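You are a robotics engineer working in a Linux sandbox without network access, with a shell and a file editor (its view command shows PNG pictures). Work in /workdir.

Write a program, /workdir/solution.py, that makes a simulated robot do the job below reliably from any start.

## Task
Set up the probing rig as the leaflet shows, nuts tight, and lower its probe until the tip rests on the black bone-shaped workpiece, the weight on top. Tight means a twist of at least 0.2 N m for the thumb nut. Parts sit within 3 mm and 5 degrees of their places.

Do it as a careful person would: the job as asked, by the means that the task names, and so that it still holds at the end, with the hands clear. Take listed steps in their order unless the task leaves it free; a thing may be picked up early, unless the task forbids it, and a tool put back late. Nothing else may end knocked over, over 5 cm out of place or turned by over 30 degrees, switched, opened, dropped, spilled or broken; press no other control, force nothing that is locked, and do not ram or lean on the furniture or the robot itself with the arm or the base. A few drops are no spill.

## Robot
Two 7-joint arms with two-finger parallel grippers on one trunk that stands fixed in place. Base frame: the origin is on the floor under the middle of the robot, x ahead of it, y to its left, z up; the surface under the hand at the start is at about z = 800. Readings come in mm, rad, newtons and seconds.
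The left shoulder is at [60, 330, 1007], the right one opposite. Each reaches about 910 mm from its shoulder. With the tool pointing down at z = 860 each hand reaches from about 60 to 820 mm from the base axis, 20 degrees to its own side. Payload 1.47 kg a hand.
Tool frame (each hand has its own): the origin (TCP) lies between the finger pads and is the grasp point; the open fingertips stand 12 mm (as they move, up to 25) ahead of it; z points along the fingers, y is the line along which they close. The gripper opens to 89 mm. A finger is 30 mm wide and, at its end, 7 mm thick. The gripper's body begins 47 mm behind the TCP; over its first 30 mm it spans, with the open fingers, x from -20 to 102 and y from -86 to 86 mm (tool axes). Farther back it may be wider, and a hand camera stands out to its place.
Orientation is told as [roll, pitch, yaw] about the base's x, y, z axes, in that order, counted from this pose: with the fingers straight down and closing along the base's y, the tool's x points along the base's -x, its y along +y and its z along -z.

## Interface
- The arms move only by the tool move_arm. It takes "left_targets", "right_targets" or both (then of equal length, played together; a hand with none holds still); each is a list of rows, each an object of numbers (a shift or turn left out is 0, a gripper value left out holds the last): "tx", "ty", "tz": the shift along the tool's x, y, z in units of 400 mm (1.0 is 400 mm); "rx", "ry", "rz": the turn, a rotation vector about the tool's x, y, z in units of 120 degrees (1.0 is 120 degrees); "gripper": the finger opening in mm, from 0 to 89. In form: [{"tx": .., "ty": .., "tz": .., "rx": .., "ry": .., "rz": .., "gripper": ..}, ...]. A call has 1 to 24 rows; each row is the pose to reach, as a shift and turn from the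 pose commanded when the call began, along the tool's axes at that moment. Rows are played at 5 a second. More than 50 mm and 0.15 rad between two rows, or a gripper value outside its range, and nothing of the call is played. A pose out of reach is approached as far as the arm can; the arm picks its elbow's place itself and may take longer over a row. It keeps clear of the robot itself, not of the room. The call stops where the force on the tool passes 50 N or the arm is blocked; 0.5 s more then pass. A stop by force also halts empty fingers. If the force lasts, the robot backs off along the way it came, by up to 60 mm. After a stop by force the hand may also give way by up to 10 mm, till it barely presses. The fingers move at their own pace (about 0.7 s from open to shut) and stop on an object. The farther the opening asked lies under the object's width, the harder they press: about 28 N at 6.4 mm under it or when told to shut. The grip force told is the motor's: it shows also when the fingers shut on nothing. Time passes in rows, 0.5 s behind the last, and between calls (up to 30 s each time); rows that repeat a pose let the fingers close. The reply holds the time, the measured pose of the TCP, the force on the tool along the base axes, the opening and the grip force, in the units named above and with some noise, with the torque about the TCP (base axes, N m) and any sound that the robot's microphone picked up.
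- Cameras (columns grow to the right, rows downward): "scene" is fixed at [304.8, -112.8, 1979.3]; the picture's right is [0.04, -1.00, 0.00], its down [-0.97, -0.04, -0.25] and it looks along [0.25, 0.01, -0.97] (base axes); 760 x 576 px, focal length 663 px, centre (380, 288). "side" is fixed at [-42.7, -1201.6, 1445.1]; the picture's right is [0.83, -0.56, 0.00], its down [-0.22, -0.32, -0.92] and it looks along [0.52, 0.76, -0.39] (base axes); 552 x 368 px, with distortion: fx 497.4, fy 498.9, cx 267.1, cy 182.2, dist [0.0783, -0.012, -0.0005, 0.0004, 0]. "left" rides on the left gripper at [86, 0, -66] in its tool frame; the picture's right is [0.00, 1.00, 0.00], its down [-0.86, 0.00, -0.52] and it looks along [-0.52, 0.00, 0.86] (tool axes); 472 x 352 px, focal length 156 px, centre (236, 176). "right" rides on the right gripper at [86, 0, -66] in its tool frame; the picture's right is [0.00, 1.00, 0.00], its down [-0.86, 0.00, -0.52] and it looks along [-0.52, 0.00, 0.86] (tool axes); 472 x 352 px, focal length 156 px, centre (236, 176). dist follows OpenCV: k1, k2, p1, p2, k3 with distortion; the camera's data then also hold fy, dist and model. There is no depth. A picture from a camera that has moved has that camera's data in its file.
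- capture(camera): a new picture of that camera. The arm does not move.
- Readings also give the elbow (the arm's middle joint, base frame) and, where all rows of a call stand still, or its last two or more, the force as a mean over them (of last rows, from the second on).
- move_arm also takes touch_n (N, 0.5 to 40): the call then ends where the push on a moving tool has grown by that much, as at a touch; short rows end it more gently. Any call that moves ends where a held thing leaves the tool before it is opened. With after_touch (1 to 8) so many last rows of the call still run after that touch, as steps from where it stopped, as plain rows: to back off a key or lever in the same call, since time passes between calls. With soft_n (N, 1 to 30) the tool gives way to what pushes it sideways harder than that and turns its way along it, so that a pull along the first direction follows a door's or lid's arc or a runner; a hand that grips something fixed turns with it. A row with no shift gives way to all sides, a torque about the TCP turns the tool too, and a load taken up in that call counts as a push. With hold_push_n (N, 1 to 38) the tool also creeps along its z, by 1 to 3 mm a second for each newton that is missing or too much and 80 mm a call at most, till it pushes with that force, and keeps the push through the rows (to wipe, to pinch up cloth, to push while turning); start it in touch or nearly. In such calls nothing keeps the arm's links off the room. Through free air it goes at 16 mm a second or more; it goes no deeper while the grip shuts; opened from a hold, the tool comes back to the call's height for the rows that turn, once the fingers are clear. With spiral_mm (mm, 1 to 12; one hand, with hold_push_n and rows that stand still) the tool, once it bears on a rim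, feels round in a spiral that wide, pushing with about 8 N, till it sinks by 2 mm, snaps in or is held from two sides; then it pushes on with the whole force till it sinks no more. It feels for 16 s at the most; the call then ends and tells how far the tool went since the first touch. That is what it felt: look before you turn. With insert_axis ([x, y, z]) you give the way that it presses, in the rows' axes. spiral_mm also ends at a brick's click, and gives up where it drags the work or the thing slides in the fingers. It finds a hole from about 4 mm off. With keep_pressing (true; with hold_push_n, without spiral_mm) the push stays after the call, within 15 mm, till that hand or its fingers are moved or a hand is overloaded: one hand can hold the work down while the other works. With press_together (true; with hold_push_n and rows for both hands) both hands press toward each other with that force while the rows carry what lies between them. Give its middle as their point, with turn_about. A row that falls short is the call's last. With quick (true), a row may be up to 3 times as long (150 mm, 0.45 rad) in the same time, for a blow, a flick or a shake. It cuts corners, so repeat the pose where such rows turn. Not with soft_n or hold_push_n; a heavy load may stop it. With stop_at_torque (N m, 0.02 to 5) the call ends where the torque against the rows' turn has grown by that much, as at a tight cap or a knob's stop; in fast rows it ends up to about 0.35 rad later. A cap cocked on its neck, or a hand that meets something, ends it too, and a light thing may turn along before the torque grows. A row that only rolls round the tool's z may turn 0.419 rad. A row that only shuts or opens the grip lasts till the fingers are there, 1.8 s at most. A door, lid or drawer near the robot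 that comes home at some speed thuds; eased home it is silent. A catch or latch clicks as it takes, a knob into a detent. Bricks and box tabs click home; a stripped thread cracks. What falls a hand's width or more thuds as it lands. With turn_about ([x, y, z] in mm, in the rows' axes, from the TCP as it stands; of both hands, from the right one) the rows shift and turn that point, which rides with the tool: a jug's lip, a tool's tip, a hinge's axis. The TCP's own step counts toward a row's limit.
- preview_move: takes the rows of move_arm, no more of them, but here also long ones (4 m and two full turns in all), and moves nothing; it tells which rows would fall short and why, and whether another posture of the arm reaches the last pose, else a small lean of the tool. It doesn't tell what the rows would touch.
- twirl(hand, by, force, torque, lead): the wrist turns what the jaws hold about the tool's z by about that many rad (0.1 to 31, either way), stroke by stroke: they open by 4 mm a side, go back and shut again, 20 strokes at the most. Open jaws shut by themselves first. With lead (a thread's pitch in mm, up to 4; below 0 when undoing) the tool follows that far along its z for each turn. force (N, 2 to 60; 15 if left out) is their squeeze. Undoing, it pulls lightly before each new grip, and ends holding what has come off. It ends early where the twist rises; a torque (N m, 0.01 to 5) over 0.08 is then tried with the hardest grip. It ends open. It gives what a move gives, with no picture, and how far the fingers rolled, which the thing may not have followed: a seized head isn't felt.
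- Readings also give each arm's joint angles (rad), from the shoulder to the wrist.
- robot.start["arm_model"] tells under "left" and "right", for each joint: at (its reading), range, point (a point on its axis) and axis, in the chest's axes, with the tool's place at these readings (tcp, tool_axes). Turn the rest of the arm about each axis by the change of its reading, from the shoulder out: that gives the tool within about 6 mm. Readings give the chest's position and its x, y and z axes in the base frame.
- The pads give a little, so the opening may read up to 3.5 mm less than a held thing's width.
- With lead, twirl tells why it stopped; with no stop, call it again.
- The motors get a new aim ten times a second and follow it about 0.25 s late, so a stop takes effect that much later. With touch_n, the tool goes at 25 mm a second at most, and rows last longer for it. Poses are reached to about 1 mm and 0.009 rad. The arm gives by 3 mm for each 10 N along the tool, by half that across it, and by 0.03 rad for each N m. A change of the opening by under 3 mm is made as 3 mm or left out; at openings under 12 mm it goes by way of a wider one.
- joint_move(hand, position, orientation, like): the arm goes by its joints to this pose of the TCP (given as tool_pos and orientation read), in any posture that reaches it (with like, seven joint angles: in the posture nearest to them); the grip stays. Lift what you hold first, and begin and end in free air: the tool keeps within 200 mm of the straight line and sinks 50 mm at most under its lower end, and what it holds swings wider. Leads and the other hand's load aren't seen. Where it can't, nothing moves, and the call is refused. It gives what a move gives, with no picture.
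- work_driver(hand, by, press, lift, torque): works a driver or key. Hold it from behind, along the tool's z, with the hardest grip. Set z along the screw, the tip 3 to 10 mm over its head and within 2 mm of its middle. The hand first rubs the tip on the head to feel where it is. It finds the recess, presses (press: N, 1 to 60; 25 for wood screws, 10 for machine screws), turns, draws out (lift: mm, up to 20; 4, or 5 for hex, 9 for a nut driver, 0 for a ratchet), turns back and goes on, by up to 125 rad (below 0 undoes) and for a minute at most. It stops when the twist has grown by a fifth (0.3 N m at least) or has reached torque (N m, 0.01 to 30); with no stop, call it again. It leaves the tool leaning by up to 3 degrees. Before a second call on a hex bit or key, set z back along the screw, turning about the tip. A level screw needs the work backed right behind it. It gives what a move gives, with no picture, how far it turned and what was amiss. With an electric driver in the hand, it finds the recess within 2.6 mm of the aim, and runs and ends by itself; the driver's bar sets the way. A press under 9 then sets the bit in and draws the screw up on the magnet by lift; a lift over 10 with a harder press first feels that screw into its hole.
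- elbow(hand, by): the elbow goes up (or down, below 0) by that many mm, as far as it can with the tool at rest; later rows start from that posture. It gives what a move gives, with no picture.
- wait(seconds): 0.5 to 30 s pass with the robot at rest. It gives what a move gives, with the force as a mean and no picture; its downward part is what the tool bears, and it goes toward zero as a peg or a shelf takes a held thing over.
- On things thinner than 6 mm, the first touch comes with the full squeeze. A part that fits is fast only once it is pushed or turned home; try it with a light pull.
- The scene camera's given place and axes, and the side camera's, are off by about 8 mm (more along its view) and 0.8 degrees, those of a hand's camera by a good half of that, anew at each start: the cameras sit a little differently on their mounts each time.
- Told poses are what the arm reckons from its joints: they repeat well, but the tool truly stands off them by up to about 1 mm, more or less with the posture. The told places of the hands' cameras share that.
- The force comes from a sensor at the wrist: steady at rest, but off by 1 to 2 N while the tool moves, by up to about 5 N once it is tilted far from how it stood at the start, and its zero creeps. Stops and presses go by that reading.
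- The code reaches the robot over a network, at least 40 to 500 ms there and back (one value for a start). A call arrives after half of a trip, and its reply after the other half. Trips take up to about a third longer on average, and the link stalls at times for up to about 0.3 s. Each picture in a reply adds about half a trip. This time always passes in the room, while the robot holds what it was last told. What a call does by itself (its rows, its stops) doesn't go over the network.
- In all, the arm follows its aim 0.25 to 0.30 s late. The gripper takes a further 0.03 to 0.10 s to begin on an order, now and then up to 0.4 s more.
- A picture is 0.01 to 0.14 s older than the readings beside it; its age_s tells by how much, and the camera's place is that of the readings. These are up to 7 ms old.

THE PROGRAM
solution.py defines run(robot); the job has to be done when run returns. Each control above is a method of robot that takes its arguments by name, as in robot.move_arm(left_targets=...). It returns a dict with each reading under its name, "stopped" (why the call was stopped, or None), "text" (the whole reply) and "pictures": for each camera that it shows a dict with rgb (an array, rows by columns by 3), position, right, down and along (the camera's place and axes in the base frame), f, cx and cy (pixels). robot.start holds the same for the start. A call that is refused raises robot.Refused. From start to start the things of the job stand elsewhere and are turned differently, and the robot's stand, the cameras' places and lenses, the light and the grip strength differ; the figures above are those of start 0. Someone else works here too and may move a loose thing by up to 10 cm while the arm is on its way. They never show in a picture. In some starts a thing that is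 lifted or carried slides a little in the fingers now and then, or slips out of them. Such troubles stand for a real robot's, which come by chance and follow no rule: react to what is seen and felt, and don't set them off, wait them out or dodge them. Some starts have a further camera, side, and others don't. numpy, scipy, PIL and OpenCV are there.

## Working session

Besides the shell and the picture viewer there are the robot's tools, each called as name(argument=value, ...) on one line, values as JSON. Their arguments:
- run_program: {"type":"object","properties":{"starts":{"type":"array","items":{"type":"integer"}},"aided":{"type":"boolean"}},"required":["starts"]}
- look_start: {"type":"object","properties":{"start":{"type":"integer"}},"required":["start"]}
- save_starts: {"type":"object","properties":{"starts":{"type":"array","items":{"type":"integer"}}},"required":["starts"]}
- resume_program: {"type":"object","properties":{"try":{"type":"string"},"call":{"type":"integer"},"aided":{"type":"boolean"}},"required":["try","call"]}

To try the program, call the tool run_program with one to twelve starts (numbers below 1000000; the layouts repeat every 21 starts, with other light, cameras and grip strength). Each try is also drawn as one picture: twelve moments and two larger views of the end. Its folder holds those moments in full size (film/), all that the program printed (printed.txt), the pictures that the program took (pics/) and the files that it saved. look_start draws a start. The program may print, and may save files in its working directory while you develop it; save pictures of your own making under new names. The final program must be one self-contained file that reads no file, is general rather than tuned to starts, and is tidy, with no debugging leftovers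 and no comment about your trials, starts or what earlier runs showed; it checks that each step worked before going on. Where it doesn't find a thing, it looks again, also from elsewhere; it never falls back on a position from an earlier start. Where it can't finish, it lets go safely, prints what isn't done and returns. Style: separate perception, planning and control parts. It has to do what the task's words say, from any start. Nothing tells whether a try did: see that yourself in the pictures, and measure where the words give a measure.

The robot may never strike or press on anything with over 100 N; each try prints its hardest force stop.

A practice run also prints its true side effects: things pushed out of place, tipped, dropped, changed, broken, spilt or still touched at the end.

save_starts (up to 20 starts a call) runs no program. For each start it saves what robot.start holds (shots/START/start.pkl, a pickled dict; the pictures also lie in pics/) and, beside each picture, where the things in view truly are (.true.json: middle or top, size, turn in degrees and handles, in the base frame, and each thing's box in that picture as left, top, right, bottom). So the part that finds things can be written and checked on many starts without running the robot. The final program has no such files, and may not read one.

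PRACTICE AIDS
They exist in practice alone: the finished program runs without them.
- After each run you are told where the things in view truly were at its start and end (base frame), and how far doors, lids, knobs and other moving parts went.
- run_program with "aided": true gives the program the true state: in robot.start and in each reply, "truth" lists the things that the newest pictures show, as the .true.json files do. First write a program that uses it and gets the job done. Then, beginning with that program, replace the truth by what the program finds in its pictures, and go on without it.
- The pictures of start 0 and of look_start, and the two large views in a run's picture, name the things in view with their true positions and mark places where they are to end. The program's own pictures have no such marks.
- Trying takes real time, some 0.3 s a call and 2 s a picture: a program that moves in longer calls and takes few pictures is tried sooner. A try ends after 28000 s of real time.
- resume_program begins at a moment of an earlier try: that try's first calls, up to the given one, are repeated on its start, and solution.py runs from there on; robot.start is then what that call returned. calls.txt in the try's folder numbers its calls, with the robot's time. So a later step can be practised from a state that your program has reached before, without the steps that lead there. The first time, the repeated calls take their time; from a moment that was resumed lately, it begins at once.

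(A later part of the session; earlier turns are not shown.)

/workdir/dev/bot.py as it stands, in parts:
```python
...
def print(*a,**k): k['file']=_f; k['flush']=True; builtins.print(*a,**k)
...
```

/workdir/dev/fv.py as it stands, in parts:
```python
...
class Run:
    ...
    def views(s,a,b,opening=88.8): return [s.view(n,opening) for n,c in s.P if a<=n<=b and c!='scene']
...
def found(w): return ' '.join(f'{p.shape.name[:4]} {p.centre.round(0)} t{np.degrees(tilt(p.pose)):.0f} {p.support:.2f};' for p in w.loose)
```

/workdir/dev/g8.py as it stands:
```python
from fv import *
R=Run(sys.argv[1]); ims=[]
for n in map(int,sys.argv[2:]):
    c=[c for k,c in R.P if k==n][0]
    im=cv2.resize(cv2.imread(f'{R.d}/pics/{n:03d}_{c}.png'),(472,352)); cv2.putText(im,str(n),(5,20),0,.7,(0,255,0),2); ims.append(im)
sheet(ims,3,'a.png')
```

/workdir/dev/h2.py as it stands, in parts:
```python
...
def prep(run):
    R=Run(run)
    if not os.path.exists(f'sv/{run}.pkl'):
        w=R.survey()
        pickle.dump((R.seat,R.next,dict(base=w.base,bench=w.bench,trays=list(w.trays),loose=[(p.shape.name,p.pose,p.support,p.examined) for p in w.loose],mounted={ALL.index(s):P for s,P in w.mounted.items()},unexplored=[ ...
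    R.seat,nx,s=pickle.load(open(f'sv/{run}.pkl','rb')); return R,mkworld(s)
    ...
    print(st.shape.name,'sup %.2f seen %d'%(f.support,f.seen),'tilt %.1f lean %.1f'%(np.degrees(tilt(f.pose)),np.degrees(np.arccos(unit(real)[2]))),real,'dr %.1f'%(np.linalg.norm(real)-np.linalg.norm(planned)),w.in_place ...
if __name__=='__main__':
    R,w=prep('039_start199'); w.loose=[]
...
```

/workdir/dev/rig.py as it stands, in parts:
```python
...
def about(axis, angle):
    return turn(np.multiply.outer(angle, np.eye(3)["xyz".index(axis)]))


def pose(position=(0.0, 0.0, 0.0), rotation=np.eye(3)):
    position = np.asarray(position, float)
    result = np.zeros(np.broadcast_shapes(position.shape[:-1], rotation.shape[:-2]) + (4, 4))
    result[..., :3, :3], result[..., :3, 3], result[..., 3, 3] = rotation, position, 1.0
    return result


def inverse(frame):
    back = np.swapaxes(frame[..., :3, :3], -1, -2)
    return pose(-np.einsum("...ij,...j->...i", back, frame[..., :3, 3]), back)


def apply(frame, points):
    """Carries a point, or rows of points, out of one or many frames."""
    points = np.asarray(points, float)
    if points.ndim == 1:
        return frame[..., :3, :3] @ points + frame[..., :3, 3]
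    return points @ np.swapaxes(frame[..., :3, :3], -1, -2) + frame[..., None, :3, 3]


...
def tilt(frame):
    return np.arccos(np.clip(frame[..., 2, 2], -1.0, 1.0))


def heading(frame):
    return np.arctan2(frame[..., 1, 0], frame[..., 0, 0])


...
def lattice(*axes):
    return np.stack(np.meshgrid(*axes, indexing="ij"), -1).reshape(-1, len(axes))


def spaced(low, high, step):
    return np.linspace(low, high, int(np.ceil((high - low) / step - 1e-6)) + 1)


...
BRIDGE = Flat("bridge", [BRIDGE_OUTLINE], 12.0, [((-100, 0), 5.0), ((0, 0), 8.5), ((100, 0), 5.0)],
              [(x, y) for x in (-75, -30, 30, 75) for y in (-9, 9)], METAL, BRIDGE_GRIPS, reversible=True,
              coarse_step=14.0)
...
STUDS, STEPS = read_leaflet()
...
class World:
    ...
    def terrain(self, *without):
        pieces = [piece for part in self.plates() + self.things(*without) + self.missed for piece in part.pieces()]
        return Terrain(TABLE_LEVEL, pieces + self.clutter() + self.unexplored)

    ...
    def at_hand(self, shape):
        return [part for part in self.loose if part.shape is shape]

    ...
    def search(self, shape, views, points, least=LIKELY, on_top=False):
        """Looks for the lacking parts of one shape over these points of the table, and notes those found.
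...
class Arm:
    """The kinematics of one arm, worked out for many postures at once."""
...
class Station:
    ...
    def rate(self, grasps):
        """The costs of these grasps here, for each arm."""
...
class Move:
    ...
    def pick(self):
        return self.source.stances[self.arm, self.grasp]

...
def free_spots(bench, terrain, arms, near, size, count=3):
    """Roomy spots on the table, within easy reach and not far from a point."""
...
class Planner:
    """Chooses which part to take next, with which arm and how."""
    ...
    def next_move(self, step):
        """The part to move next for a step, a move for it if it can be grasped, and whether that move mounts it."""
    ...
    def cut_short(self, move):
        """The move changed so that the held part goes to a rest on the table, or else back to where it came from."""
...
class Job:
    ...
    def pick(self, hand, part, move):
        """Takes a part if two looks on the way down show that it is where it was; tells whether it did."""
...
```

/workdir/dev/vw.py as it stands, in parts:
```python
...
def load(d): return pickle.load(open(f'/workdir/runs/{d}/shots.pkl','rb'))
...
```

resume_program(try="043_start209", call=583)

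```text
start 209: the program ran to its end; ended at 1148 s after 3 calls; force stops 1, the hardest at 50 N; side effects: rig bridge is still touched; picture: runs/044_start209/film.png
truly, at the start (base frame, mm): probing base middle [670.0, 26.0, 858.0], turned -87.0 degrees; locating dowel middle [541.0, 187.0, 821.0], turned 77.0 degrees; locating dowel middle [564.0, 325.0, 827.0], turned 156.0 degrees; locating dowel middle [632.0, 189.0, 827.0], turned -174.0 degrees; locating dowel middle [681.0, 308.0, 827.0], turned -156.0 degrees; locating dowel middle [617.0, 477.0, 806.0], turned -1.0 degrees; bone-shaped workpiece middle [730.0, 379.0, 819.0], turned -90.0 degrees; bowed workpiece middle [738.0, 224.0, 819.0], turned 103.0 degrees; round workpiece middle [657.0, 401.0, 819.0], turned 157.0 degrees; datum ball middle [549.0, 281.0, 828.0], turned -65.0 degrees; bridge column middle [698.0, -308.0, 842.0], turned 142.0 degrees; bridge column middle [611.0, -414.0, 842.0], turned 127.0 degrees; probe bridge middle [769.0, -373.0, 815.0], turned 88.0 degrees; guide bush middle [647.0, -277.0, 818.0], turned -69.0 degrees; plunger probe middle [659.0, -216.0, 879.0], turned -90.0 degrees; probe weight middle [545.0, -379.0, 811.0], turned -180.0 degrees
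truly, at the end (base frame, mm): probing base middle [657.0, 17.0, 858.0], turned -95.0 degrees; locating dowel middle [700.0, 54.0, 827.0], turned -51.0 degrees; locating dowel middle [693.0, -26.0, 827.0], turned 118.0 degrees; locating dowel middle [608.0, 54.0, 827.0], turned 149.0 degrees; locating dowel middle [612.0, 113.0, 827.0], turned 167.0 degrees; locating dowel middle [609.0, -11.0, 827.0], turned -175.0 degrees; bone-shaped workpiece middle [697.0, 18.0, 831.0], turned -95.0 degrees; bowed workpiece middle [618.0, 82.0, 831.0], turned -95.0 degrees; round workpiece middle [610.0, -10.0, 831.0], turned 91.0 degrees; datum ball middle [604.0, -76.0, 835.0], turned -101.0 degrees; bridge column middle [689.0, -86.0, 854.0], turned -158.0 degrees; bridge column middle [705.0, 114.0, 854.0], turned 172.0 degrees; probe bridge middle [788.0, -226.0, 872.0], turned 77.0 degrees; guide bush middle [647.0, -277.0, 819.0], turned -69.0 degrees; plunger probe middle [659.0, -216.0, 879.0], turned -90.0 degrees; probe weight middle [544.0, -379.0, 811.0], turned -180.0 degrees
t: 1146.2
left_tool_pos: [300.7, 479.3, 1080.1]
left_orientation: [0.002, 0.002, 3.138]
left_contact_force: [0.8, -1.0, 0.5]
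left_wrist_torque: [0.13, 0.1, -0.01]
left_width: 33.6
left_grasp_force: 0.1
left_joint angles: [-0.572, -0.663, 0.01, 2.295, 0.009, 1.51, -0.567]
left_elbow: [-57.0, 253.9, 1270.1]
right_tool_pos: [772.4, -278.3, 952.8]
right_orientation: [0.097, 0.204, -1.682]
right_contact_force: [0.5, -0.1, -0.2]
right_wrist_torque: [-0.04, -0.05, -0.08]
right_width: 33.9
right_grasp_force: 25.0
right_joint angles: [0.021, 0.867, -0.021, 0.845, 0.213, 1.311, -1.484]
right_elbow: [318.1, -325.1, 1155.9]
chest position: [0.0, 0.2, 1006.9]
chest axes: [[1.0, 0.0003, 0.0], [-0.0003, 1.0, -0.0001], [0.0, 0.0001, 1.0]]
stops so far: 1, the hardest at 50 N
stopped (right hand): the force on the tool passed its limit at 50 N (the readings are from after the stop); the commanded pose is now the measured one
```

```bash
cd /workdir && cp dev/solution_043.py solution.py; ls runs | tail -2; ls runs/044_start209/pics | tail
```

```text
043_start210
044_start209
639_scene.json
639_scene.png
640_right.json
640_right.png
641_side.json
641_side.png
```

```bash
cd /workdir && python3 - <<'X'
import cv2,numpy as np
d='runs/044_start209/pics/'
a=cv2.imread(d+'639_scene.png'); b=cv2.imread(d+'640_right.png'); c=cv2.imread(d+'641_side.png')
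a=cv2.resize(a[40:400,300:720],(840,720),interpolation=cv2.INTER_CUBIC)
b=cv2.resize(b,(708,528)); c=cv2.resize(c,(708,472))
im=np.zeros((1000,1548,3),np.uint8); im[:720,:840]=a; im[:528,840:]=b; im[528:,840:]=c
cv2.imwrite('pics/a.png',im)
X
```

```text
(no output)
```

View /workdir/pics/a.png

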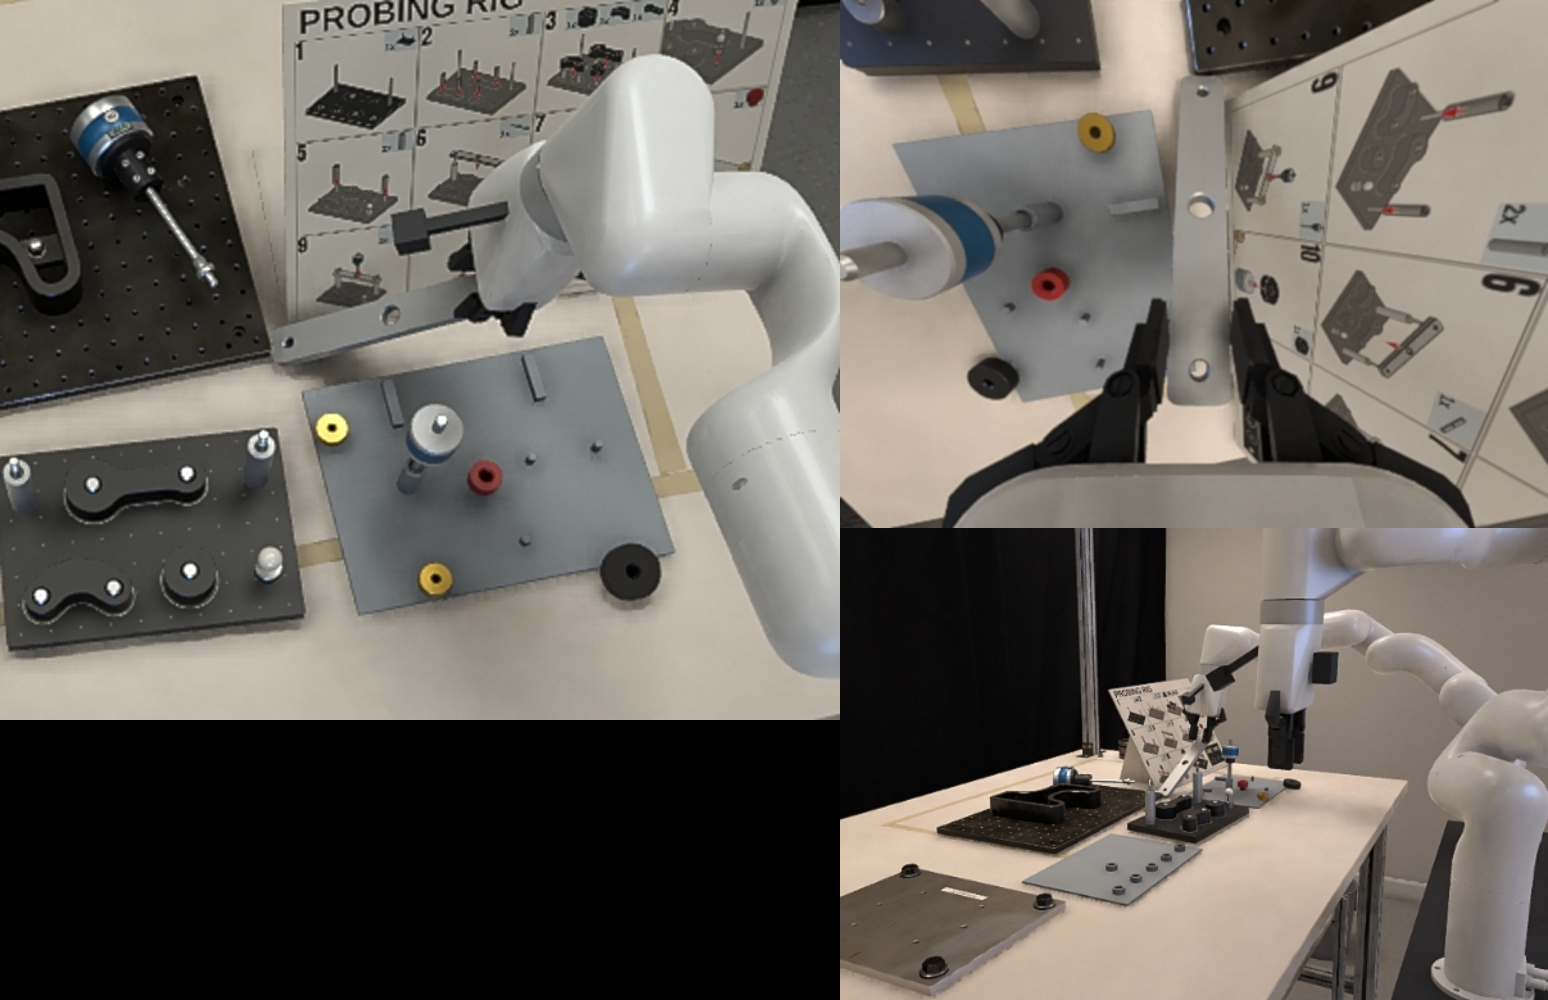

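```bash
cd /workdir && sed -n 430,850p src/c_perception.py
```

```text
            for frame in poses]
    poses = np.array([found.pose for found in fits]).reshape(-1, 4, 4)
    scores = score(shape, poses, views) * grounded(shape, poses, ground)
    return [Part(shape, found.pose, float(np.sqrt(found.support * value))) for found, value in zip(fits, scores)]


def changed_places(before, after, known):
    """Places on the table where a fixed camera's picture has changed, but for the known parts; the plainest first."""
    after.hide_behind(known)
    excused = cv2.dilate(np.uint8(np.isfinite(after.depth)), np.ones((25, 25))) > 0
    change = np.abs(cv2.GaussianBlur(after.image - before.image, (0, 0), 0.7)).max(2)
    change = cv2.GaussianBlur(np.maximum(change - 3.0 * np.median(change) - 6.0, 0.0) * ~excused, (0, 0), 4.0)
    rows, columns = np.nonzero((change == cv2.dilate(change, np.ones((61, 61)))) & (change > 0.4))
    order = np.argsort(-change[rows, columns])
    rays = at_height((np.c_[columns, rows][order] - after.centre) / after.focal, 1.0) @ after.camera[:3, :3].T
    return after.eye + rays * (TABLE_LEVEL + 12.0 - after.eye[2]) / rays[:, 2:]


class World:
    """What is known of the bench, the base and the parts.

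    Parts are `loose` or `mounted`. A `missed` part was not seen again where it was, but its room stays barred until it
    turns up; `decoys` looked like parts and were none; `unexplored` is room where anything may stand."""

    SURE, LIKELY, PRESENT = 0.52, 0.36, 0.3

    def __init__(self, scene):
        """Starts from the scene camera's picture, which shows the bench and the base roughly."""
        places = lattice(np.arange(450.0, 850.0, 6.0), np.arange(-250.0, 250.0, 6.0), [TABLE_LEVEL])
        self.bench = self._best(find_in_scene(BENCH, scene, places, np.radians(np.arange(-9.0, 9.1, 1.5))), "bench")
        self.bench[2, 3] = TABLE_LEVEL
        places = apply(self.bench, lattice(np.arange(-280.0, 60.0, 6.0), np.arange(-200.0, 200.0, 6.0), [0.0]))
        self.base = self._best(find_in_scene(BASE, scene, places, np.radians(np.arange(0.0, 180.0, 3.0))), "base")
        self.base[2, 3] = TABLE_LEVEL + BASE_THICKNESS
        self.trays = [self.bench @ pose([*place, 0.0]) for place in TRAY_PLACES]
        self.loose, self.missed, self.decoys = [], [], []
        self.mounted = {stud: pose(stud.place) for stud in STUDS}
        self.unexplored = [apply(self.bench, prism(TABLE_OUTLINE, 0.0, 85.0)),
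                           apply(self.base, prism(BASE_OUTLINE, 0.0, STUD_HEIGHT)),
                           apply(self.trays[1], prism(circle(55.0, TUBE_PLACE), 0.0, TRAY_HEIGHT + PROBE.height))]

    @staticmethod
    def _best(poses, name):
        if not poses:
            raise Setback(f"the {name} was not found")
        return poses[0]

    def plates(self):
        return [Part(BOARD, self.bench), Part(PLATE, self.bench), Part(BASE, raised(self.base, -BASE_THICKNESS)),
                *(Part(TRAY, tray) for tray in self.trays)]

    def holders(self):
        return [Part(shape, tray @ pose([*place, TRAY_HEIGHT])) for tray, holders in zip(self.trays, TRAY_HOLDERS)
                for shape, place in holders]

    def things(self, *without):
        """All that stands on the plates and the table, but for the given loose parts or steps' parts."""
        return (self.holders() + [part for part in self.loose if part not in without]
                + [Part(step.shape, self.base @ local) for step, local in self.mounted.items() if step not in without])

    def ground(self, things=()):
        return Terrain(TABLE_LEVEL, [piece for part in [*self.plates(), *things] for piece in part.pieces()])

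    def terrain(self, *without):
        pieces = [piece for part in self.plates() + self.things(*without) + self.missed for piece in part.pieces()]
        return Terrain(TABLE_LEVEL, pieces + self.clutter() + self.unexplored)

    def clutter(self):
        """The room that is taken by things that do not belong to the job."""
        return [apply(self.bench, piece) for piece in BENCH_CLUTTER]

    def on_table(self, points, margin):
        places = apply(inverse(self.bench), points)[..., :2]
        return np.all((places > TABLE_OUTLINE.min(0) + margin) & (places < TABLE_OUTLINE.max(0) - margin), -1)

    @contextlib.contextmanager
    def unsure_of(self, step, spot=None):
        """Bars the table round a spot, or all of it, for a while, and the places where a tall part may stand unseen."""
        outline = apply(self.bench, at_height(TABLE_OUTLINE, 0.0))[:, :2] if spot is None else circle(140.0, spot[:2])
        self.unexplored = [prism(outline, TABLE_LEVEL, TABLE_LEVEL + 85.0), *Part(step.shape, self.goal(step)).pieces()]
        if self.lacking(PROBE):
            stands = [self.probe_in_tube().pose] + ([self.goal(step)] if step.shape is PROBE else [])
            self.unexplored += [apply(stand, prism(circle(40.0), 0.0, PROBE.height)) for stand in stands]
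        try:
            yield
        finally:
            self.unexplored = []

    def table_points(self, side, area):
        """Points over a stretch of the bench's left (0) or right (1) side, given by its ranges of x and y."""
        return apply(self.bench, lattice(*(np.arange(*span, 4.0) for span in area), [0.0]) * [1, 1 - 2 * side, 1])

    def probe_in_tube(self):
        return Part(PROBE, self.trays[1] @ pose([*TUBE_PLACE, TRAY_HEIGHT]))

    def miss(self, part, decoy=False):
        self.loose = [other for other in self.loose if other is not part]
        self.missed.append(part)
        if decoy:
            self.decoys.append(part)

    def snapshot(self):
        """Copies of the base and of all things as they stand now."""
        return [copy.copy(part) for part in [Part(BASE, raised(self.base, -BASE_THICKNESS)), *self.things()]]

    def mask(self, views, without=None, load=None):
        """Prepares views for looking at one thing: the others hide what is behind them; their edges do not count."""
        high = isinstance(without, Step) and without.place[2] + without.shape.height > 90.0
        plates = [] if high or without is BASE else self.plates() + [Part(BASE_PRINT, self.base)]
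        things = self.things(without)
        for view in views:
            view.hide_behind(things + ([Part(load.shape, view.tool @ load.pose)] if load else []), plates)

    def lacking(self, shape):
        """How many parts of this shape are neither mounted nor known to lie about."""
        return sum(step.shape is shape and step not in self.mounted for step in STEPS) - len(self.at_hand(shape))

    def at_hand(self, shape):
        return [part for part in self.loose if part.shape is shape]

    def doubtful(self):
        """The loose parts that were seen only from afar, and either not clearly or not standing upright."""
        return [part for part in self.loose
                if not part.examined and (part.support < self.SURE or tilt(part.pose) > 0.05)]

    def in_the_way(self, step):
        """The loose parts that lie where a step's part is to go."""
        footprint = Terrain(0.0, Part(step.shape, self.goal(step)).pieces())
        return [part for part in self.loose if footprint.height(part.skin, 3.0).max() > 0.0]

    def lying_over(self, part):
        """The other loose parts that this one would lift with it."""
        footprint = Terrain(np.inf, part.pieces())
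        return [other for other in self.loose
                if other is not part and np.sum(other.skin[:, 2] > footprint.height(other.skin) - 2.0) > 4]

    def review(self, step, views, spot, reach):
        """Finds anew what lies within reach of a spot, at a time when the given step is due."""
        if apart(self.base[:3, 3], spot) < reach + BASE.size and not self.follow_base(views):
            self.search_base(views)
        self.follow_swaying(views)
        for side, tray in enumerate(self.trays):
            if apart(tray[:3, 3], spot) < reach + TRAY.size:
                self.follow_tray(side, views)
        for part in [part for part in self.loose if apart(part.centre, spot) < reach]:
            if not self.follow_part(part, views):
                self.miss(part)
        on_place = None
        if step not in self.mounted and self.lacking(step.shape) and apart(self.goal(step)[:3, 3], spot) < reach:
            on_place = self.find_on_place(step, views)
        points = spot + lattice(*[spaced(-reach, reach, 4.0)] * 2, [0.0])
        for shape in PART_SHAPES:
            rival = on_place.support + 0.1 if on_place and shape is step.shape else 0.0
            self.search(shape, views, points[apart(points, spot) <= reach], max(self.LIKELY, rival))
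        if on_place and on_place.support > self.PRESENT and self.lacking(step.shape):
            self.loose.append(Part(step.shape, on_place.pose, examined=True))
        for part in self.loose:
            part.examined |= apart(part.centre, spot) < 40.0
            if step not in self.mounted and part.shape is step.shape and self.in_place(step, part.pose):
                self.loose = [other for other in self.loose if other is not part]
                self.mounted[step] = inverse(self.base) @ part.pose
        self.clear_missed(step, views)

    def clear_missed(self, step, views):
        """Frees the room of missed parts that have turned up, are plainly gone or would bar the step that is due."""
        present = self.loose + [Part(step.shape, self.goal(step))]
        self.missed = [part for part in self.missed if self.lacking(part.shape) and not self.gone([part], views)
                       and not any(overlap(part, other) for other in present)]

    def search(self, shape, views, points, least=LIKELY, on_top=False):
        """Looks for the lacking parts of one shape over these points of the table, and notes those found.

        They are taken to rest on the table or a plate or, with `on_top`, also on other things."""
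        if not self.lacking(shape):
            return
        ground = self.ground(self.things() if on_top else ())
        places = np.c_[points[:, :2], ground.height(points, 4.5)]
        earlier = [part.pose for part in self.missed if part.shape is shape and apart(points, part.centre).min() < 10.0]
        boards = [piece for plate in self.plates()[:2] for piece in plate.pieces()]
        foreign = Terrain(TABLE_LEVEL, boards + self.clutter())
        decoys = [decoy for decoy in self.decoys if decoy.shape is shape]
        candidates = []

        def add(parts, prior):
            for part in parts:
                part.support += prior - 0.12 * sum(overlap(part, decoy) for decoy in decoys)
                part.support -= 0.1 * (foreign.height(part.centre) > TABLE_LEVEL)
                part.support -= 0.08 * (not self.on_table(part.centre, 15.0))
                if self.on_table(part.centre, -shape.size) and foreign.height(part.centre) < TABLE_LEVEL + 25.0:
                    candidates.append(part)

        self.mask(views)
        unmoved = judged(shape, earlier, views, ground)
        add(unmoved, 0.04)
        for rank, rotations in enumerate(attitudes(shape)):
            if self.lacking(shape):
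                self.mask(views)
                add(find_candidates(shape, views, ground, places, rotations, self.lacking(shape)),
                    -0.015 * min(rank, 3) ** 1.5)
                self._accept(candidates, max(least, self.SURE))
        self._accept(candidates, least)
        self._accept([part for part in candidates if part in unmoved], least - 0.05)

    def _accept(self, candidates, least):
        for part in sorted(candidates, key=lambda candidate: -candidate.support):
            if (part.support >= least and self.lacking(part.shape)
                    and not any(overlap(part, other) for other in self.loose + self.things()[len(self.holders()):])):
                self.loose.append(part)

    def follow_base(self, views, load=None):
        """Refits the base, which shifts at a touch; tells whether the views bear it out as far as they show it."""
        found = self._fit_base(self.base, views, load)
        if found.seen < 350.0:
            return True
        if found.support > 0.4:
            self.base = found.pose
        return found.support > 0.4

    def search_base(self, views, load=None):
        """Looks for the base round the place where it stood; tells whether it was found."""
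        for view in views:
            view.hide_behind([Part(load.shape, view.tool @ load.pose)] if load else [])
        poses = around(raised(self.base, -BASE_THICKNESS), BASE.anchor, 126.0, 6.0, np.arange(-1.6, 1.6, 0.05))
        poses = poses[best_apart(BASE, poses, score(BASE, poses, views, wide=True), 6, 12.0, 0.1)]
        poses = raised(climb(BASE, poses, views, np.array([3.0, 3.0, 0.0, 0.0, 0.0, 0.025]))[0], BASE_THICKNESS)
        fits = [self._fit_base(frame @ pose(np.zeros(3), about("z", angle)), views, load)
                for frame in poses for angle in (0.0, np.pi)]
        best = max(fits, key=lambda found: found.support)
        if best.support > 0.4:
            self.base = best.pose
        return best.support > 0.4

    def _fit_base(self, frame, views, load):
        known, self.base = self.base, frame
        self.mask(views, BASE, load)
        self.base = known
        return fit(BASE_PRINT, frame, views, leeway(2.0, turned=0.015), play=0.4,
                   extras=[Part(BASE, pose(-BASE_THICKNESS * UP))])

    def follow_tray(self, side, views):
        """Looks for a tray that the views should show and do not; what lies on it goes along with it."""
        for view in views:
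            view.hide_behind([])
        before = self.trays[side]
        staying = fit(TRAY, before, views, leeway(2.0, turned=0.01))
        if staying.seen < 400.0 or staying.support > 0.45:
            return
        found = find_plate(TRAY, views, before, 104.0, 0.5)
        if found.seen > 400.0 and found.support > staying.support + 0.2:
            self.trays[side] = found.pose
            for part in self.loose:
                if np.all(np.abs(apply(inverse(before), part.centre)[:2]) < TRAY_OUTLINE.max(0)):
                    part.pose = found.pose @ inverse(before) @ part.pose
                    part.support, part.examined = self.LIKELY, False

    def follow_part(self, part, views):
        """Refits a loose part; tells whether the views show it where it was or close by."""
        self.mask(views, part)
        shape, ground = part.shape, self.ground()
        found = refit_resting(shape, part.pose, views, ground)
        rivals = around(found.pose, shape.anchor, 15.0, 1.5, np.array([0.0, -4.0, 4.0, -8.0, 8.0]) / shape.size)
        merits = score(shape, rivals, views)
        if merits.max() > 1.3 * score(shape, found.pose[None], views)[0] + 0.03:
            found = refit_resting(shape, rivals[merits.argmax()], views, ground)
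        if found.support < 0.45 and len(views) > 1:
            spread = np.array([3.0] * 3 + [min(0.15, 4.0 / shape.size)] * 3)
            rivals, merits = climb(shape, np.tile(found.pose, (6, 1, 1)), views, spread, rounds=8)
            rival = refit_resting(shape, refine(shape, rivals[merits.argmax()], views).pose, views, ground)
            if rival.support > found.support + 0.1 and grounded(shape, rival.pose, ground):
                found = rival
        if found.support < (0.22 if apart(apply(found.pose, shape.anchor), part.centre) < 6.0 else self.SURE):
            return False
        part.pose = found.pose
        return True

    def gone(self, parts, views):
        """Those of the parts that the views should show and do not."""
        self.mask(views)
        fits = {part: fit(part.shape, part.pose, views, leeway(2.0, 2.0, 0.02, 0.02)) for part in parts
                if min(np.linalg.norm(part.centre - view.eye) for view in views) < 220.0}
        return [part for part, found in fits.items() if found.seen > 80.0 and found.support < 0.12]

    def fit_mounted(self, step, frame, views, spread, load=None):
        self.mask(views, step, load)
        return fit(step.shape, frame, views, spread, floor=apply(self.base, step.place)[2] + step.sunk - 1.0)

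    def find_on_place(self, step, views):
        """Fits a step's part anywhere on its way down into its place and, if it sways, at any lean."""
        self.mask(views, step)
        goal, heights = self.goal(step), np.arange(0.0, step.stroke + 3.0, 1.0)
        poses, priors = raised(goal, heights), np.where(heights < step.thread + 1.5, 1.1, 1.0)
        spread = leeway(0.8, 1.0, 0.5 / step.shape.size, 0.25 / step.shape.size)
        if step.sways:
            spread, leaning = leeway(1.5, 1.0, 0.02), self._leaning_poses(step, views)
            poses, priors = np.vstack([poses, leaning]), np.r_[priors, 1.1 - 0.4 * tilt(leaning)]
        found = self.fit_mounted(step, poses[np.argmax(score(step.shape, poses, views) * priors)], views, spread)
        if step.shape in WORKPIECES:
            found.support += 0.4 * (0.5 - self._print_showing(step, found.pose, views))
        return found

    def _leaning_poses(self, step, views):
        """Poses of a swaying part at every slight lean, and the likeliest of those in which it has fallen and sunk."""
        leans = np.sinh(np.arange(-27, 28) * 0.09) * 0.09
        moves = lattice([0.0], [0.0], [0.0], leans, leans, [0.0])
        poses = twisted(self.upright(step), moves, apply(self.base, GUIDE_CENTRE))
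        fallen = poses[(tilt(poses) > 0.12) & (tilt(poses) < 0.55), None] @ pose(np.outer([0.0, -6.0, -12.0], UP))
        fallen = fallen.reshape(-1, 4, 4)
        fallen = fallen[np.argsort(-score(step.shape, fallen, views, wide=True))[:4]]
        return np.vstack([poses[tilt(poses) < 0.16], climb(step.shape, fallen, views, leeway(1.0, 1.5, 0.02))[0]])

    def _print_showing(self, step, frame, views):
        """How much of the base's print shows, from 0 to 1, where a step's part would hide it in this pose."""
        fits = []
        for cover in ([], [Part(step.shape, frame)]):
            for view in views:
                view.hide_behind(self.things(step) + cover)
            fits.append(fit(BASE_PRINT, self.base, views, leeway(0.3), (1.0, 0.8)))
        bare, covered = fits
        shown = bare.support * (bare.seen + 30.0) - covered.support * (covered.seen + 30.0)
        return np.clip((shown + 10.0) / (max(bare.seen - covered.seen, 0.0) + 20.0), 0.0, 1.0)

    def in_place(self, step, frame):
        """Whether a step's part is in its place in this pose, anywhere on its thread or at any lean in its guide."""
        goal, shape = self.goal(step), step.shape
        if step.sways:
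            real = apply(frame, shape.anchor) - apply(self.base, GUIDE_CENTRE)
            lean, planned = np.arccos(unit(real)[2]), step.place[2] + shape.anchor[2] - GUIDE_CENTRE[2]
            return lean < 0.6 and -3.0 - 16.0 * (lean > 0.12) < np.linalg.norm(real) - planned < 3.0
        goal = raised(goal, np.clip(frame[2, 3] - goal[2, 3], 0.0, step.thread))
        askew = tilt(frame) if shape.round else gap(frame, goal)[1]
        return np.linalg.norm(apply(frame, shape.anchor) - apply(goal, shape.anchor)) < 2.7 and askew < 0.08

    def upright(self, step):
        """The pose of a swaying part when it stands plumb in the middle of the bridge's hole."""
        guide = next(other for other in STEPS if other.shape is BUSH)
        return raised(self.goal(guide), step.place[2] - guide.place[2])

    def offset(self, step):
        """How far, and which way, a mounted part's middle stands beside its place in the leaflet."""
        return self.base[:3, :2] @ (apply(self.mounted[step], step.shape.anchor) - step.place)[:2]

    def follow_swaying(self, views):
        """Refits the probe and the weight against the rest of the rig, as far as the views show them.

        A weight that is not known to lie elsewhere is looked for on the probe."""
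        swaying, seen = [step for step in self.mounted if step.sways], []
        swaying += [step for step in STEPS if set(step.mates) & set(swaying) and self.lacking(step.shape)]
        views = [self._set_on_rig(view) for view in views if swaying]
        for step in swaying:
            found = self.find_on_place(step, views)
            if found.support > self.PRESENT and found.seen > 200.0 and self.in_place(step, found.pose):
                self.mounted[step] = inverse(self.base) @ found.pose
                seen.append(step)
        if len(seen) == 2:
            probe, weight = seen
            on_top = Part(weight.shape, pose(np.subtract(weight.place, probe.place)))
            for view in views:
                view.hide_behind(self.things(*seen))
            found = fit(probe.shape, self.base @ self.mounted[probe], views, leeway(1.5, 0.5, 0.02), play=0.2,
                        floor=self.goal(probe)[2, 3], extras=[on_top])
            self.mounted[probe] = inverse(self.base) @ shifted(found.pose, -SIDE_VIEW_BIAS)
            self.mounted[weight] = self.mounted[probe] @ on_top.pose

    def _set_on_rig(self, view):
        """A copy of a view whose camera is moved to where the firm parts of the rig show that it was."""
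        view = copy.copy(view)
        view.hide_behind(self.things())
        firm = [Part(step.shape, local) for step, local in self.mounted.items()
                if step.shape in (BRIDGE, NUT, BUSH, BALL)]
        found = fit(BASE_PRINT, self.base, [view], leeway(1.2, 1.0, 0.001, 0.001), (2.0, 1.5, 1.2, 1.0, 0.8, 0.8), 0.0,
                    extras=[Part(BASE, pose(-BASE_THICKNESS * UP)), *firm])
        view.correct(inverse(view.told) @ self.base @ inverse(found.pose) @ view.camera)
        return view

    def follow_mates(self, step, views, load):
        """Refits the parts that a step's part goes onto."""
        for mate in step.mates:
            if mate not in STUDS:
                spread = leeway(0.7, 0.3, 0.01) if mate.sways else leeway(0.5, 0.3, 0.003, 0.005)
                found = self.fit_mounted(mate, self.base @ self.mounted[mate], views, spread, load)
                self.mounted[mate] = inverse(self.base) @ found.pose

    def goal(self, step):
        """Where a step's part is to go, given how its mates really stand."""
        frame = pose(step.place)
        if step.mates:
            tops = [mate.shape.height * UP for mate in step.mates]
            planned = np.array([mate.place + top for mate, top in zip(step.mates, tops)])
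            real = np.array([apply(self.mounted[mate], top) for mate, top in zip(step.mates, tops)])
            turned = np.arctan2(*(real[-1] - real[0] + [1e-3, 0.0, 0.0])[1::-1])
            frame = pose(step.place + np.mean(real - planned, 0) * [1.0, 1.0, 0.0], about("z", turned))
        return self.base @ frame

    def follow_load(self, load, views, lifted_along):
        """The pose in which a held part now sits in the tool's frame.

        The grasp tells its place better than a picture does, so that place stands unless the views plainly show that
        the part has swung or slid between the pads: against the way it was lifted, downwards, or in between."""
        for view in views:
            view.hide_behind([], self.plates() + self.things() + [Part(BASE_PRINT, self.base)])
        pads = np.array([0.0, 0.0, finger_reach(views[-1].opening) - 8.0])
        moves = lattice(np.arange(-3.0, 3.1, 1.0), [0.0], np.arange(-3.0, 18.1, 0.75),
                        [0.0], np.arange(-6, 7) * 0.04, [0.0])
        prior = np.exp(-np.abs(moves) @ [0.06, 0.0, 0.005, 0.0, 1.2, 0.0])
        unmoved = np.all(np.abs(moves) <= [1.1, 0.0, 1.6, 0.0, 0.01, 0.0], axis=1)
        slopes = [np.arctan2(-up[0], -up[2]) for up in (lifted_along, views[-1].tool[2, :3])]
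        views = [view.from_tool() for view in views]
        options, staying = [], 0.0
        for axes in about("y", spaced(min(slopes), max(slopes), 0.6)):
            poses = twisted(load.pose, moves @ np.kron(np.eye(2), axes).T, pads)
            merits = score(load.shape, poses, views) * prior
            options.append((merits.max(), poses[merits.argmax()], axes))
            staying = max(staying, merits[unmoved].max())
        merit, frame, axes = max(options, key=lambda option: option[0])
        if merit < 1.2 * staying + 0.02 or plainness(views[-1], load.shape, load.pose, frame) < 3.0:
            return load.pose
        spread = np.array([0.4, 0.2, 1.5, 0.003, 0.01, 0.003])
        return fit(load.shape, frame, views, spread, (1.5, 1.2, 1.0, 0.8, 0.8), 0.0, axes).pose
```

```bash
cd /workdir/dev && cat > i1.py <<'X'
from h2 import *
R,w=prep('043_start209')
print(found(w)); print('bench',w.bench[:3,3],np.degrees(heading(w.bench)))
start=pickle.load(open('/workdir/shots/20/start.pkl','rb')) if os.path.exists('/workdir/shots/20/start.pkl') else pickle.load(open('/workdir/shots/189/start.pkl','rb'))
arms=[Arm(start,h) for h in ('left','right')]
def stage(w,n,base=None):
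    if base is not None: w.base=base
    for st in STEPS[:n]:
        w.mounted[st]=pose(st.place)
    done={st.shape for st in STEPS[:n]}
    w.loose=[p for p in w.loose if p.shape not in done]
BR=STEPS[11]
if __name__=='__main__':
    stage(w,11,pose([657,17,818],about('z',np.radians(-95))))
    P=Planner(w,arms); part=w.at_hand(BRIDGE)[0]
    print(part.pose, apply(inverse(w.bench),part.centre))
    t=time.time(); part,move,direct=P.next_move(BR); print(time.time()-t,direct,move.cost,move.arm,move.source.grasps.pinches[move.grasp],move.source.grasps.costs[move.grasp],move.pick.tool,move.pick.joints)
    g=move.source.grasps; idx=np.arange(len(g.costs)); c=move.source.rate(idx); c2=move.target.rate(idx)
    for x in np.unique(g.pinches[:,0].round()):
        m=(g.pinches[:,0].round()==x)&(g.widths==34)
        if m.any(): print(x,g.costs[m].min(),c[:,m].min(1),c2[:,m].min(1))
    w.loose.remove(part)
    print(free_spots(w.bench,w.terrain(),arms,part.centre,BRIDGE.size))
    m=P.cut_short(move); print(m.target.frame)
X
python3 i1.py; ls ../shots
```

```text
bone [729. 379. 819.] t0 0.64; bowe [738. 224. 819.] t0 0.67; roun [656. 400. 819.] t0 0.69; datu [548. 279. 828.] t0 0.49; dowe [541. 185. 821.] t0 0.68; dowe [564. 323. 827.] t0 0.58; dowe [681. 307. 827.] t0 0.57; dowe [632. 188. 827.] t0 0.56; dowe [614. 476. 806.] t90 0.47; prob [ 660. -217.  921.] t0 0.64; brid [ 770. -371.  815.] t34 0.64; weig [ 546. -379.  812.] t12 0.65; guid [ 648. -276.  819.] t0 0.63; thum [ 719. -158.  814.] t0 0.62; thum [ 569. -213.  814.] t0 0.53; colu [ 612. -413.  842.] t0 0.63; colu [ 699. -307.  842.] t0 0.63;
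bench [660.76  14.1  800.  ] 0.21177770286226333
[[   0.03   -0.82    0.56  766.47]
 [   1.      0.02   -0.02 -371.01]
 [   0.      0.56    0.83  809.75]
 [   0.      0.      0.      1.  ]] [ 107.67 -385.61   14.7 ]
0
1
10
11
12
13
14
15
16
17
18
189
19
199
2
20
21
22
23
24
25
26
27
28
29
3
30
31
32
33
34
35
36
37
38
39
4
5
6
7
8
9Traceback (most recent call last):
  File "/workdir/dev/i1.py", line 17, in <module>
    t=time.time(); part,move,direct=P.next_move(BR); print(time.time()-t,direct,move.cost,move.arm,move.source.grasps.pinches[move.grasp],move.source.grasps.costs[move.grasp],move.pick.tool,move.pick.joints)
                                                                                ^^^^^^^^^
AttributeError: 'NoneType' object has no attribute 'cost'
```

```bash
cd /workdir/dev && sed -n '505,585p' ../runs/043_start209/calls.txt | awk '{printf "%s:%s:%s  ", $1,$2,substr($4,1,5)} END{print ""}' | fold -w 220; ls ../runs/043_start209/pics/*.png | sed 's/.*\///' | awk -F_ '$1+0>540 && $1+0<640' | sort -n | tr '\n' ' '; L=$(ls ../runs/043_start209/pics/*.png | sed 's/.*\///' | awk -F_ '$1+0>570 && $1+0<632 {print $1+0}' | sort -n | tail -12); python3 g8.py 043_start209 $L
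```

```text
505:982.6:wait  506:983.0:captu  507:987.0:move_  508:989.0:joint  509:990.3:joint  510:991.7:wait  511:992.2:captu  512:995.2:move_  513:996.7:wait  514:997.2:captu  515:998.7:move_  516:1001.8:move_  517:1003.4:move_  
518:1005.3:move_  519:1007.1:joint  520:1009.9:joint  521:1011.4:wait  522:1012.0:captu  523:1015.0:move_  524:1016.5:wait  525:1016.9:captu  526:1018.8:move_  527:1023.6:move_  528:1028.4:move_  529:1033.5:move_  530:10
35.1:move_  531:1036.9:move_  532:1038.4:wait  533:1038.9:captu  534:1041.6:move_  535:1043.0:wait  536:1043.5:captu  537:1052.4:move_  538:1055.3:joint  539:1056.6:joint  540:1058.4:move_  541:1061.8:move_  542:1063.0:m
ove_  543:1066.0:move_  544:1067.8:move_  545:1069.5:move_  546:1072.9:move_  547:1074.4:joint  548:1076.0:wait  549:1076.4:captu  550:1078.6:joint  551:1080.1:wait  552:1080.5:captu  553:1083.4:joint  554:1084.8:wait  5
55:1085.3:captu  556:1088.1:joint  557:1089.5:wait  558:1090.0:captu  559:1092.3:joint  560:1093.8:wait  561:1094.3:captu  562:1106.7:joint  563:1109.2:joint  564:1110.7:wait  565:1111.1:captu  566:1113.9:joint  567:1115
.3:wait  568:1115.8:captu  569:1118.5:joint  570:1120.0:wait  571:1120.4:captu  572:1125.3:move_  573:1127.4:joint  574:1128.9:wait  575:1129.3:captu  576:1132.1:move_  577:1133.7:wait  578:1134.1:captu  579:1135.7:move_
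  580:1139.5:move_  581:1141.6:move_  582:1144.4:move_  583:1146.2:joint  584:1148.7:joint  585:1150.2:wait  
542_right.png 545_right.png 554_right.png 557_right.png 562_right.png 565_right.png 573_right.png 576_right.png 585_right.png 588_right.png 601_right.png 605_right.png 608_right.png 611_right.png 614_right.png 618_right.png 621_right.png 624_right.png 628_right.png 631_right.png 
```

View /workdir/pics/a.png

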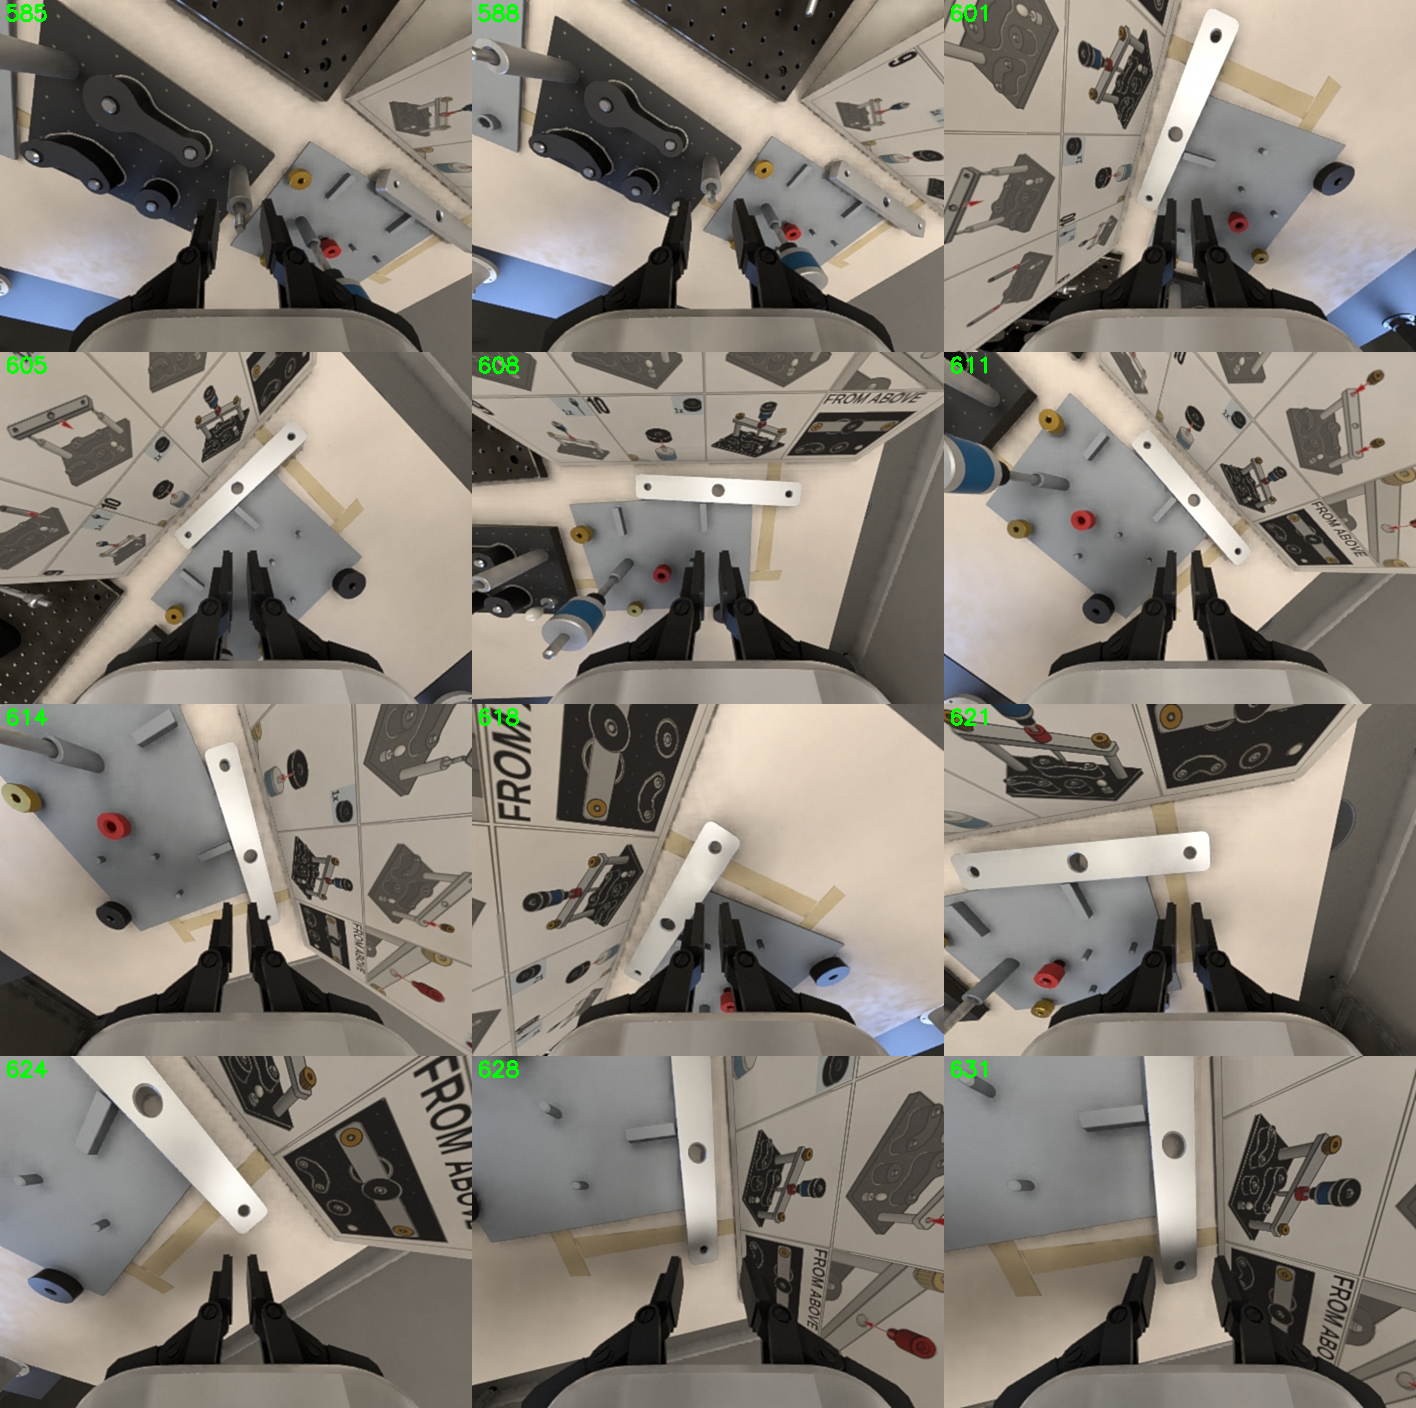

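```bash
cd /workdir/dev && cat > i2.py <<'X'
from i1 import *
stage(w,11,pose([657,17,818],about('z',np.radians(-95))))
def refind(V):
    w.loose=[p for p in w.loose if p.shape is not BRIDGE]; w.missed=[]
    spot=np.array([770,-380,815.]); pts=spot+lattice(*[spaced(-80,80,4.0)]*2,[0.0])
    w.search(BRIDGE,V,pts); part=w.at_hand(BRIDGE)[0]; part.examined=True; return part
def report(part,full=True):
    print(part.pose, apply(inverse(w.bench),part.centre),np.degrees(tilt(part.pose)))
    P=Planner(w,arms)
    t=time.time(); part,move,direct=P.next_move(BR); print('t',time.time()-t,'direct',direct)
    if move is None: print('no move'); return P,None
    print(move.cost,move.arm,move.source.grasps.pinches[move.grasp],move.source.grasps.costs[move.grasp],'\n',move.pick.tool,move.pick.joints)
    if full:
        g=move.source.grasps; idx=np.arange(len(g.costs)); c=move.source.rate(idx); c2=move.target.rate(idx)
        for x in np.unique(g.pinches[:,0].round()):
            m=(g.pinches[:,0].round()==x)&(g.widths==34)
            if m.any(): print(x,g.costs[m].min(),c[:,m].min(1),c2[:,m].min(1))
    return P,move
if __name__=='__main__':
    part=refind(R.views(601,624,2.))
    P,move=report(part)
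    w.loose.remove(part)
    print(free_spots(w.bench,w.terrain(),arms,part.centre,BRIDGE.size))
    m=P.cut_short(move); print(m.target.frame)
    part=refind(R.views(676,698,46.)); report(part)
X
python3 i2.py
```

```text
bone [729. 379. 819.] t0 0.64; bowe [738. 224. 819.] t0 0.67; roun [656. 400. 819.] t0 0.69; datu [548. 279. 828.] t0 0.49; dowe [541. 185. 821.] t0 0.68; dowe [564. 323. 827.] t0 0.58; dowe [681. 307. 827.] t0 0.57; dowe [632. 188. 827.] t0 0.56; dowe [614. 476. 806.] t90 0.47; prob [ 660. -217.  921.] t0 0.64; brid [ 770. -371.  815.] t34 0.64; weig [ 546. -379.  812.] t12 0.65; guid [ 648. -276.  819.] t0 0.63; thum [ 719. -158.  814.] t0 0.62; thum [ 569. -213.  814.] t0 0.53; colu [ 612. -413.  842.] t0 0.63; colu [ 699. -307.  842.] t0 0.63;
bench [660.76  14.1  800.  ] 0.21177770286226333
[[   0.09   -0.99    0.13  772.4 ]
 [   1.      0.1    -0.   -371.83]
 [  -0.01    0.13    0.99  804.77]
 [   0.      0.      0.      1.  ]] [ 110.99 -386.34   10.72] 7.464509805217905
t 1.1345930099487305 direct True
13.534606745347224 1 [-60.     0.     8.59] 7.123921546613152 
 [[   0.13    0.99    0.1   766.1 ]
 [   0.96   -0.14    0.23 -435.09]
 [   0.25    0.06   -0.97  832.57]
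 [   0.      0.      0.      1.  ]] [-0.23  1.02  0.01  0.9   0.27  1.19 -1.75]
-60.0 6.493333333333333 [ inf 5.88] [0.42 0.25]
-40.0 3.1600000000000006 [inf inf] [0.52 0.3 ]
-20.0 1.106666666666667 [inf inf] [0.63 0.48]
0.0 0.3333333333333333 [inf inf] [0.79 0.74]
20.0 1.106666666666667 [inf inf] [0.63 0.48]
40.0 3.1600000000000006 [inf inf] [0.52 0.3 ]
60.0 6.493333333333333 [ inf 5.88] [0.42 0.25]
[array([370.98, -46.98, 800.  ]), array([ 372.65, -496.97,  800.  ]), array([ 371.43, -166.97,  800.  ])]
[[   0.09   -0.99    0.13  772.4 ]
 [   1.      0.1    -0.   -371.83]
 [  -0.01    0.13    0.99  804.77]
 [   0.      0.      0.      1.  ]]
[[   0.12   -0.98    0.18  777.12]
 [   0.99    0.12   -0.03 -396.11]
 [   0.01    0.19    0.98  804.04]
 [   0.      0.      0.      1.  ]] [ 115.95 -410.81    9.93] 10.76574262365939
t 1.021923542022705 direct True
11.252467496826378 1 [40.    0.   10.29] 5.499948391567727 
 [[   0.16    0.96    0.24  769.28]
 [   0.95   -0.22    0.22 -439.27]
 [   0.26    0.2    -0.94  834.27]
 [   0.      0.      0.      1.  ]] [-0.23  0.87  0.01  1.2   0.34  0.9  -1.79]
-60.0 6.493333333333333 [ inf 5.16] [0.42 0.25]
-40.0 3.1600000000000006 [ inf 5.31] [0.52 0.3 ]
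-20.0 1.106666666666667 [inf inf] [0.63 0.48]
0.0 0.3333333333333333 [inf inf] [0.79 0.74]
20.0 1.106666666666667 [inf inf] [0.63 0.48]
40.0 3.1600000000000006 [ inf 5.31] [0.52 0.3 ]
60.0 6.493333333333333 [ inf 5.16] [0.42 0.25]
```

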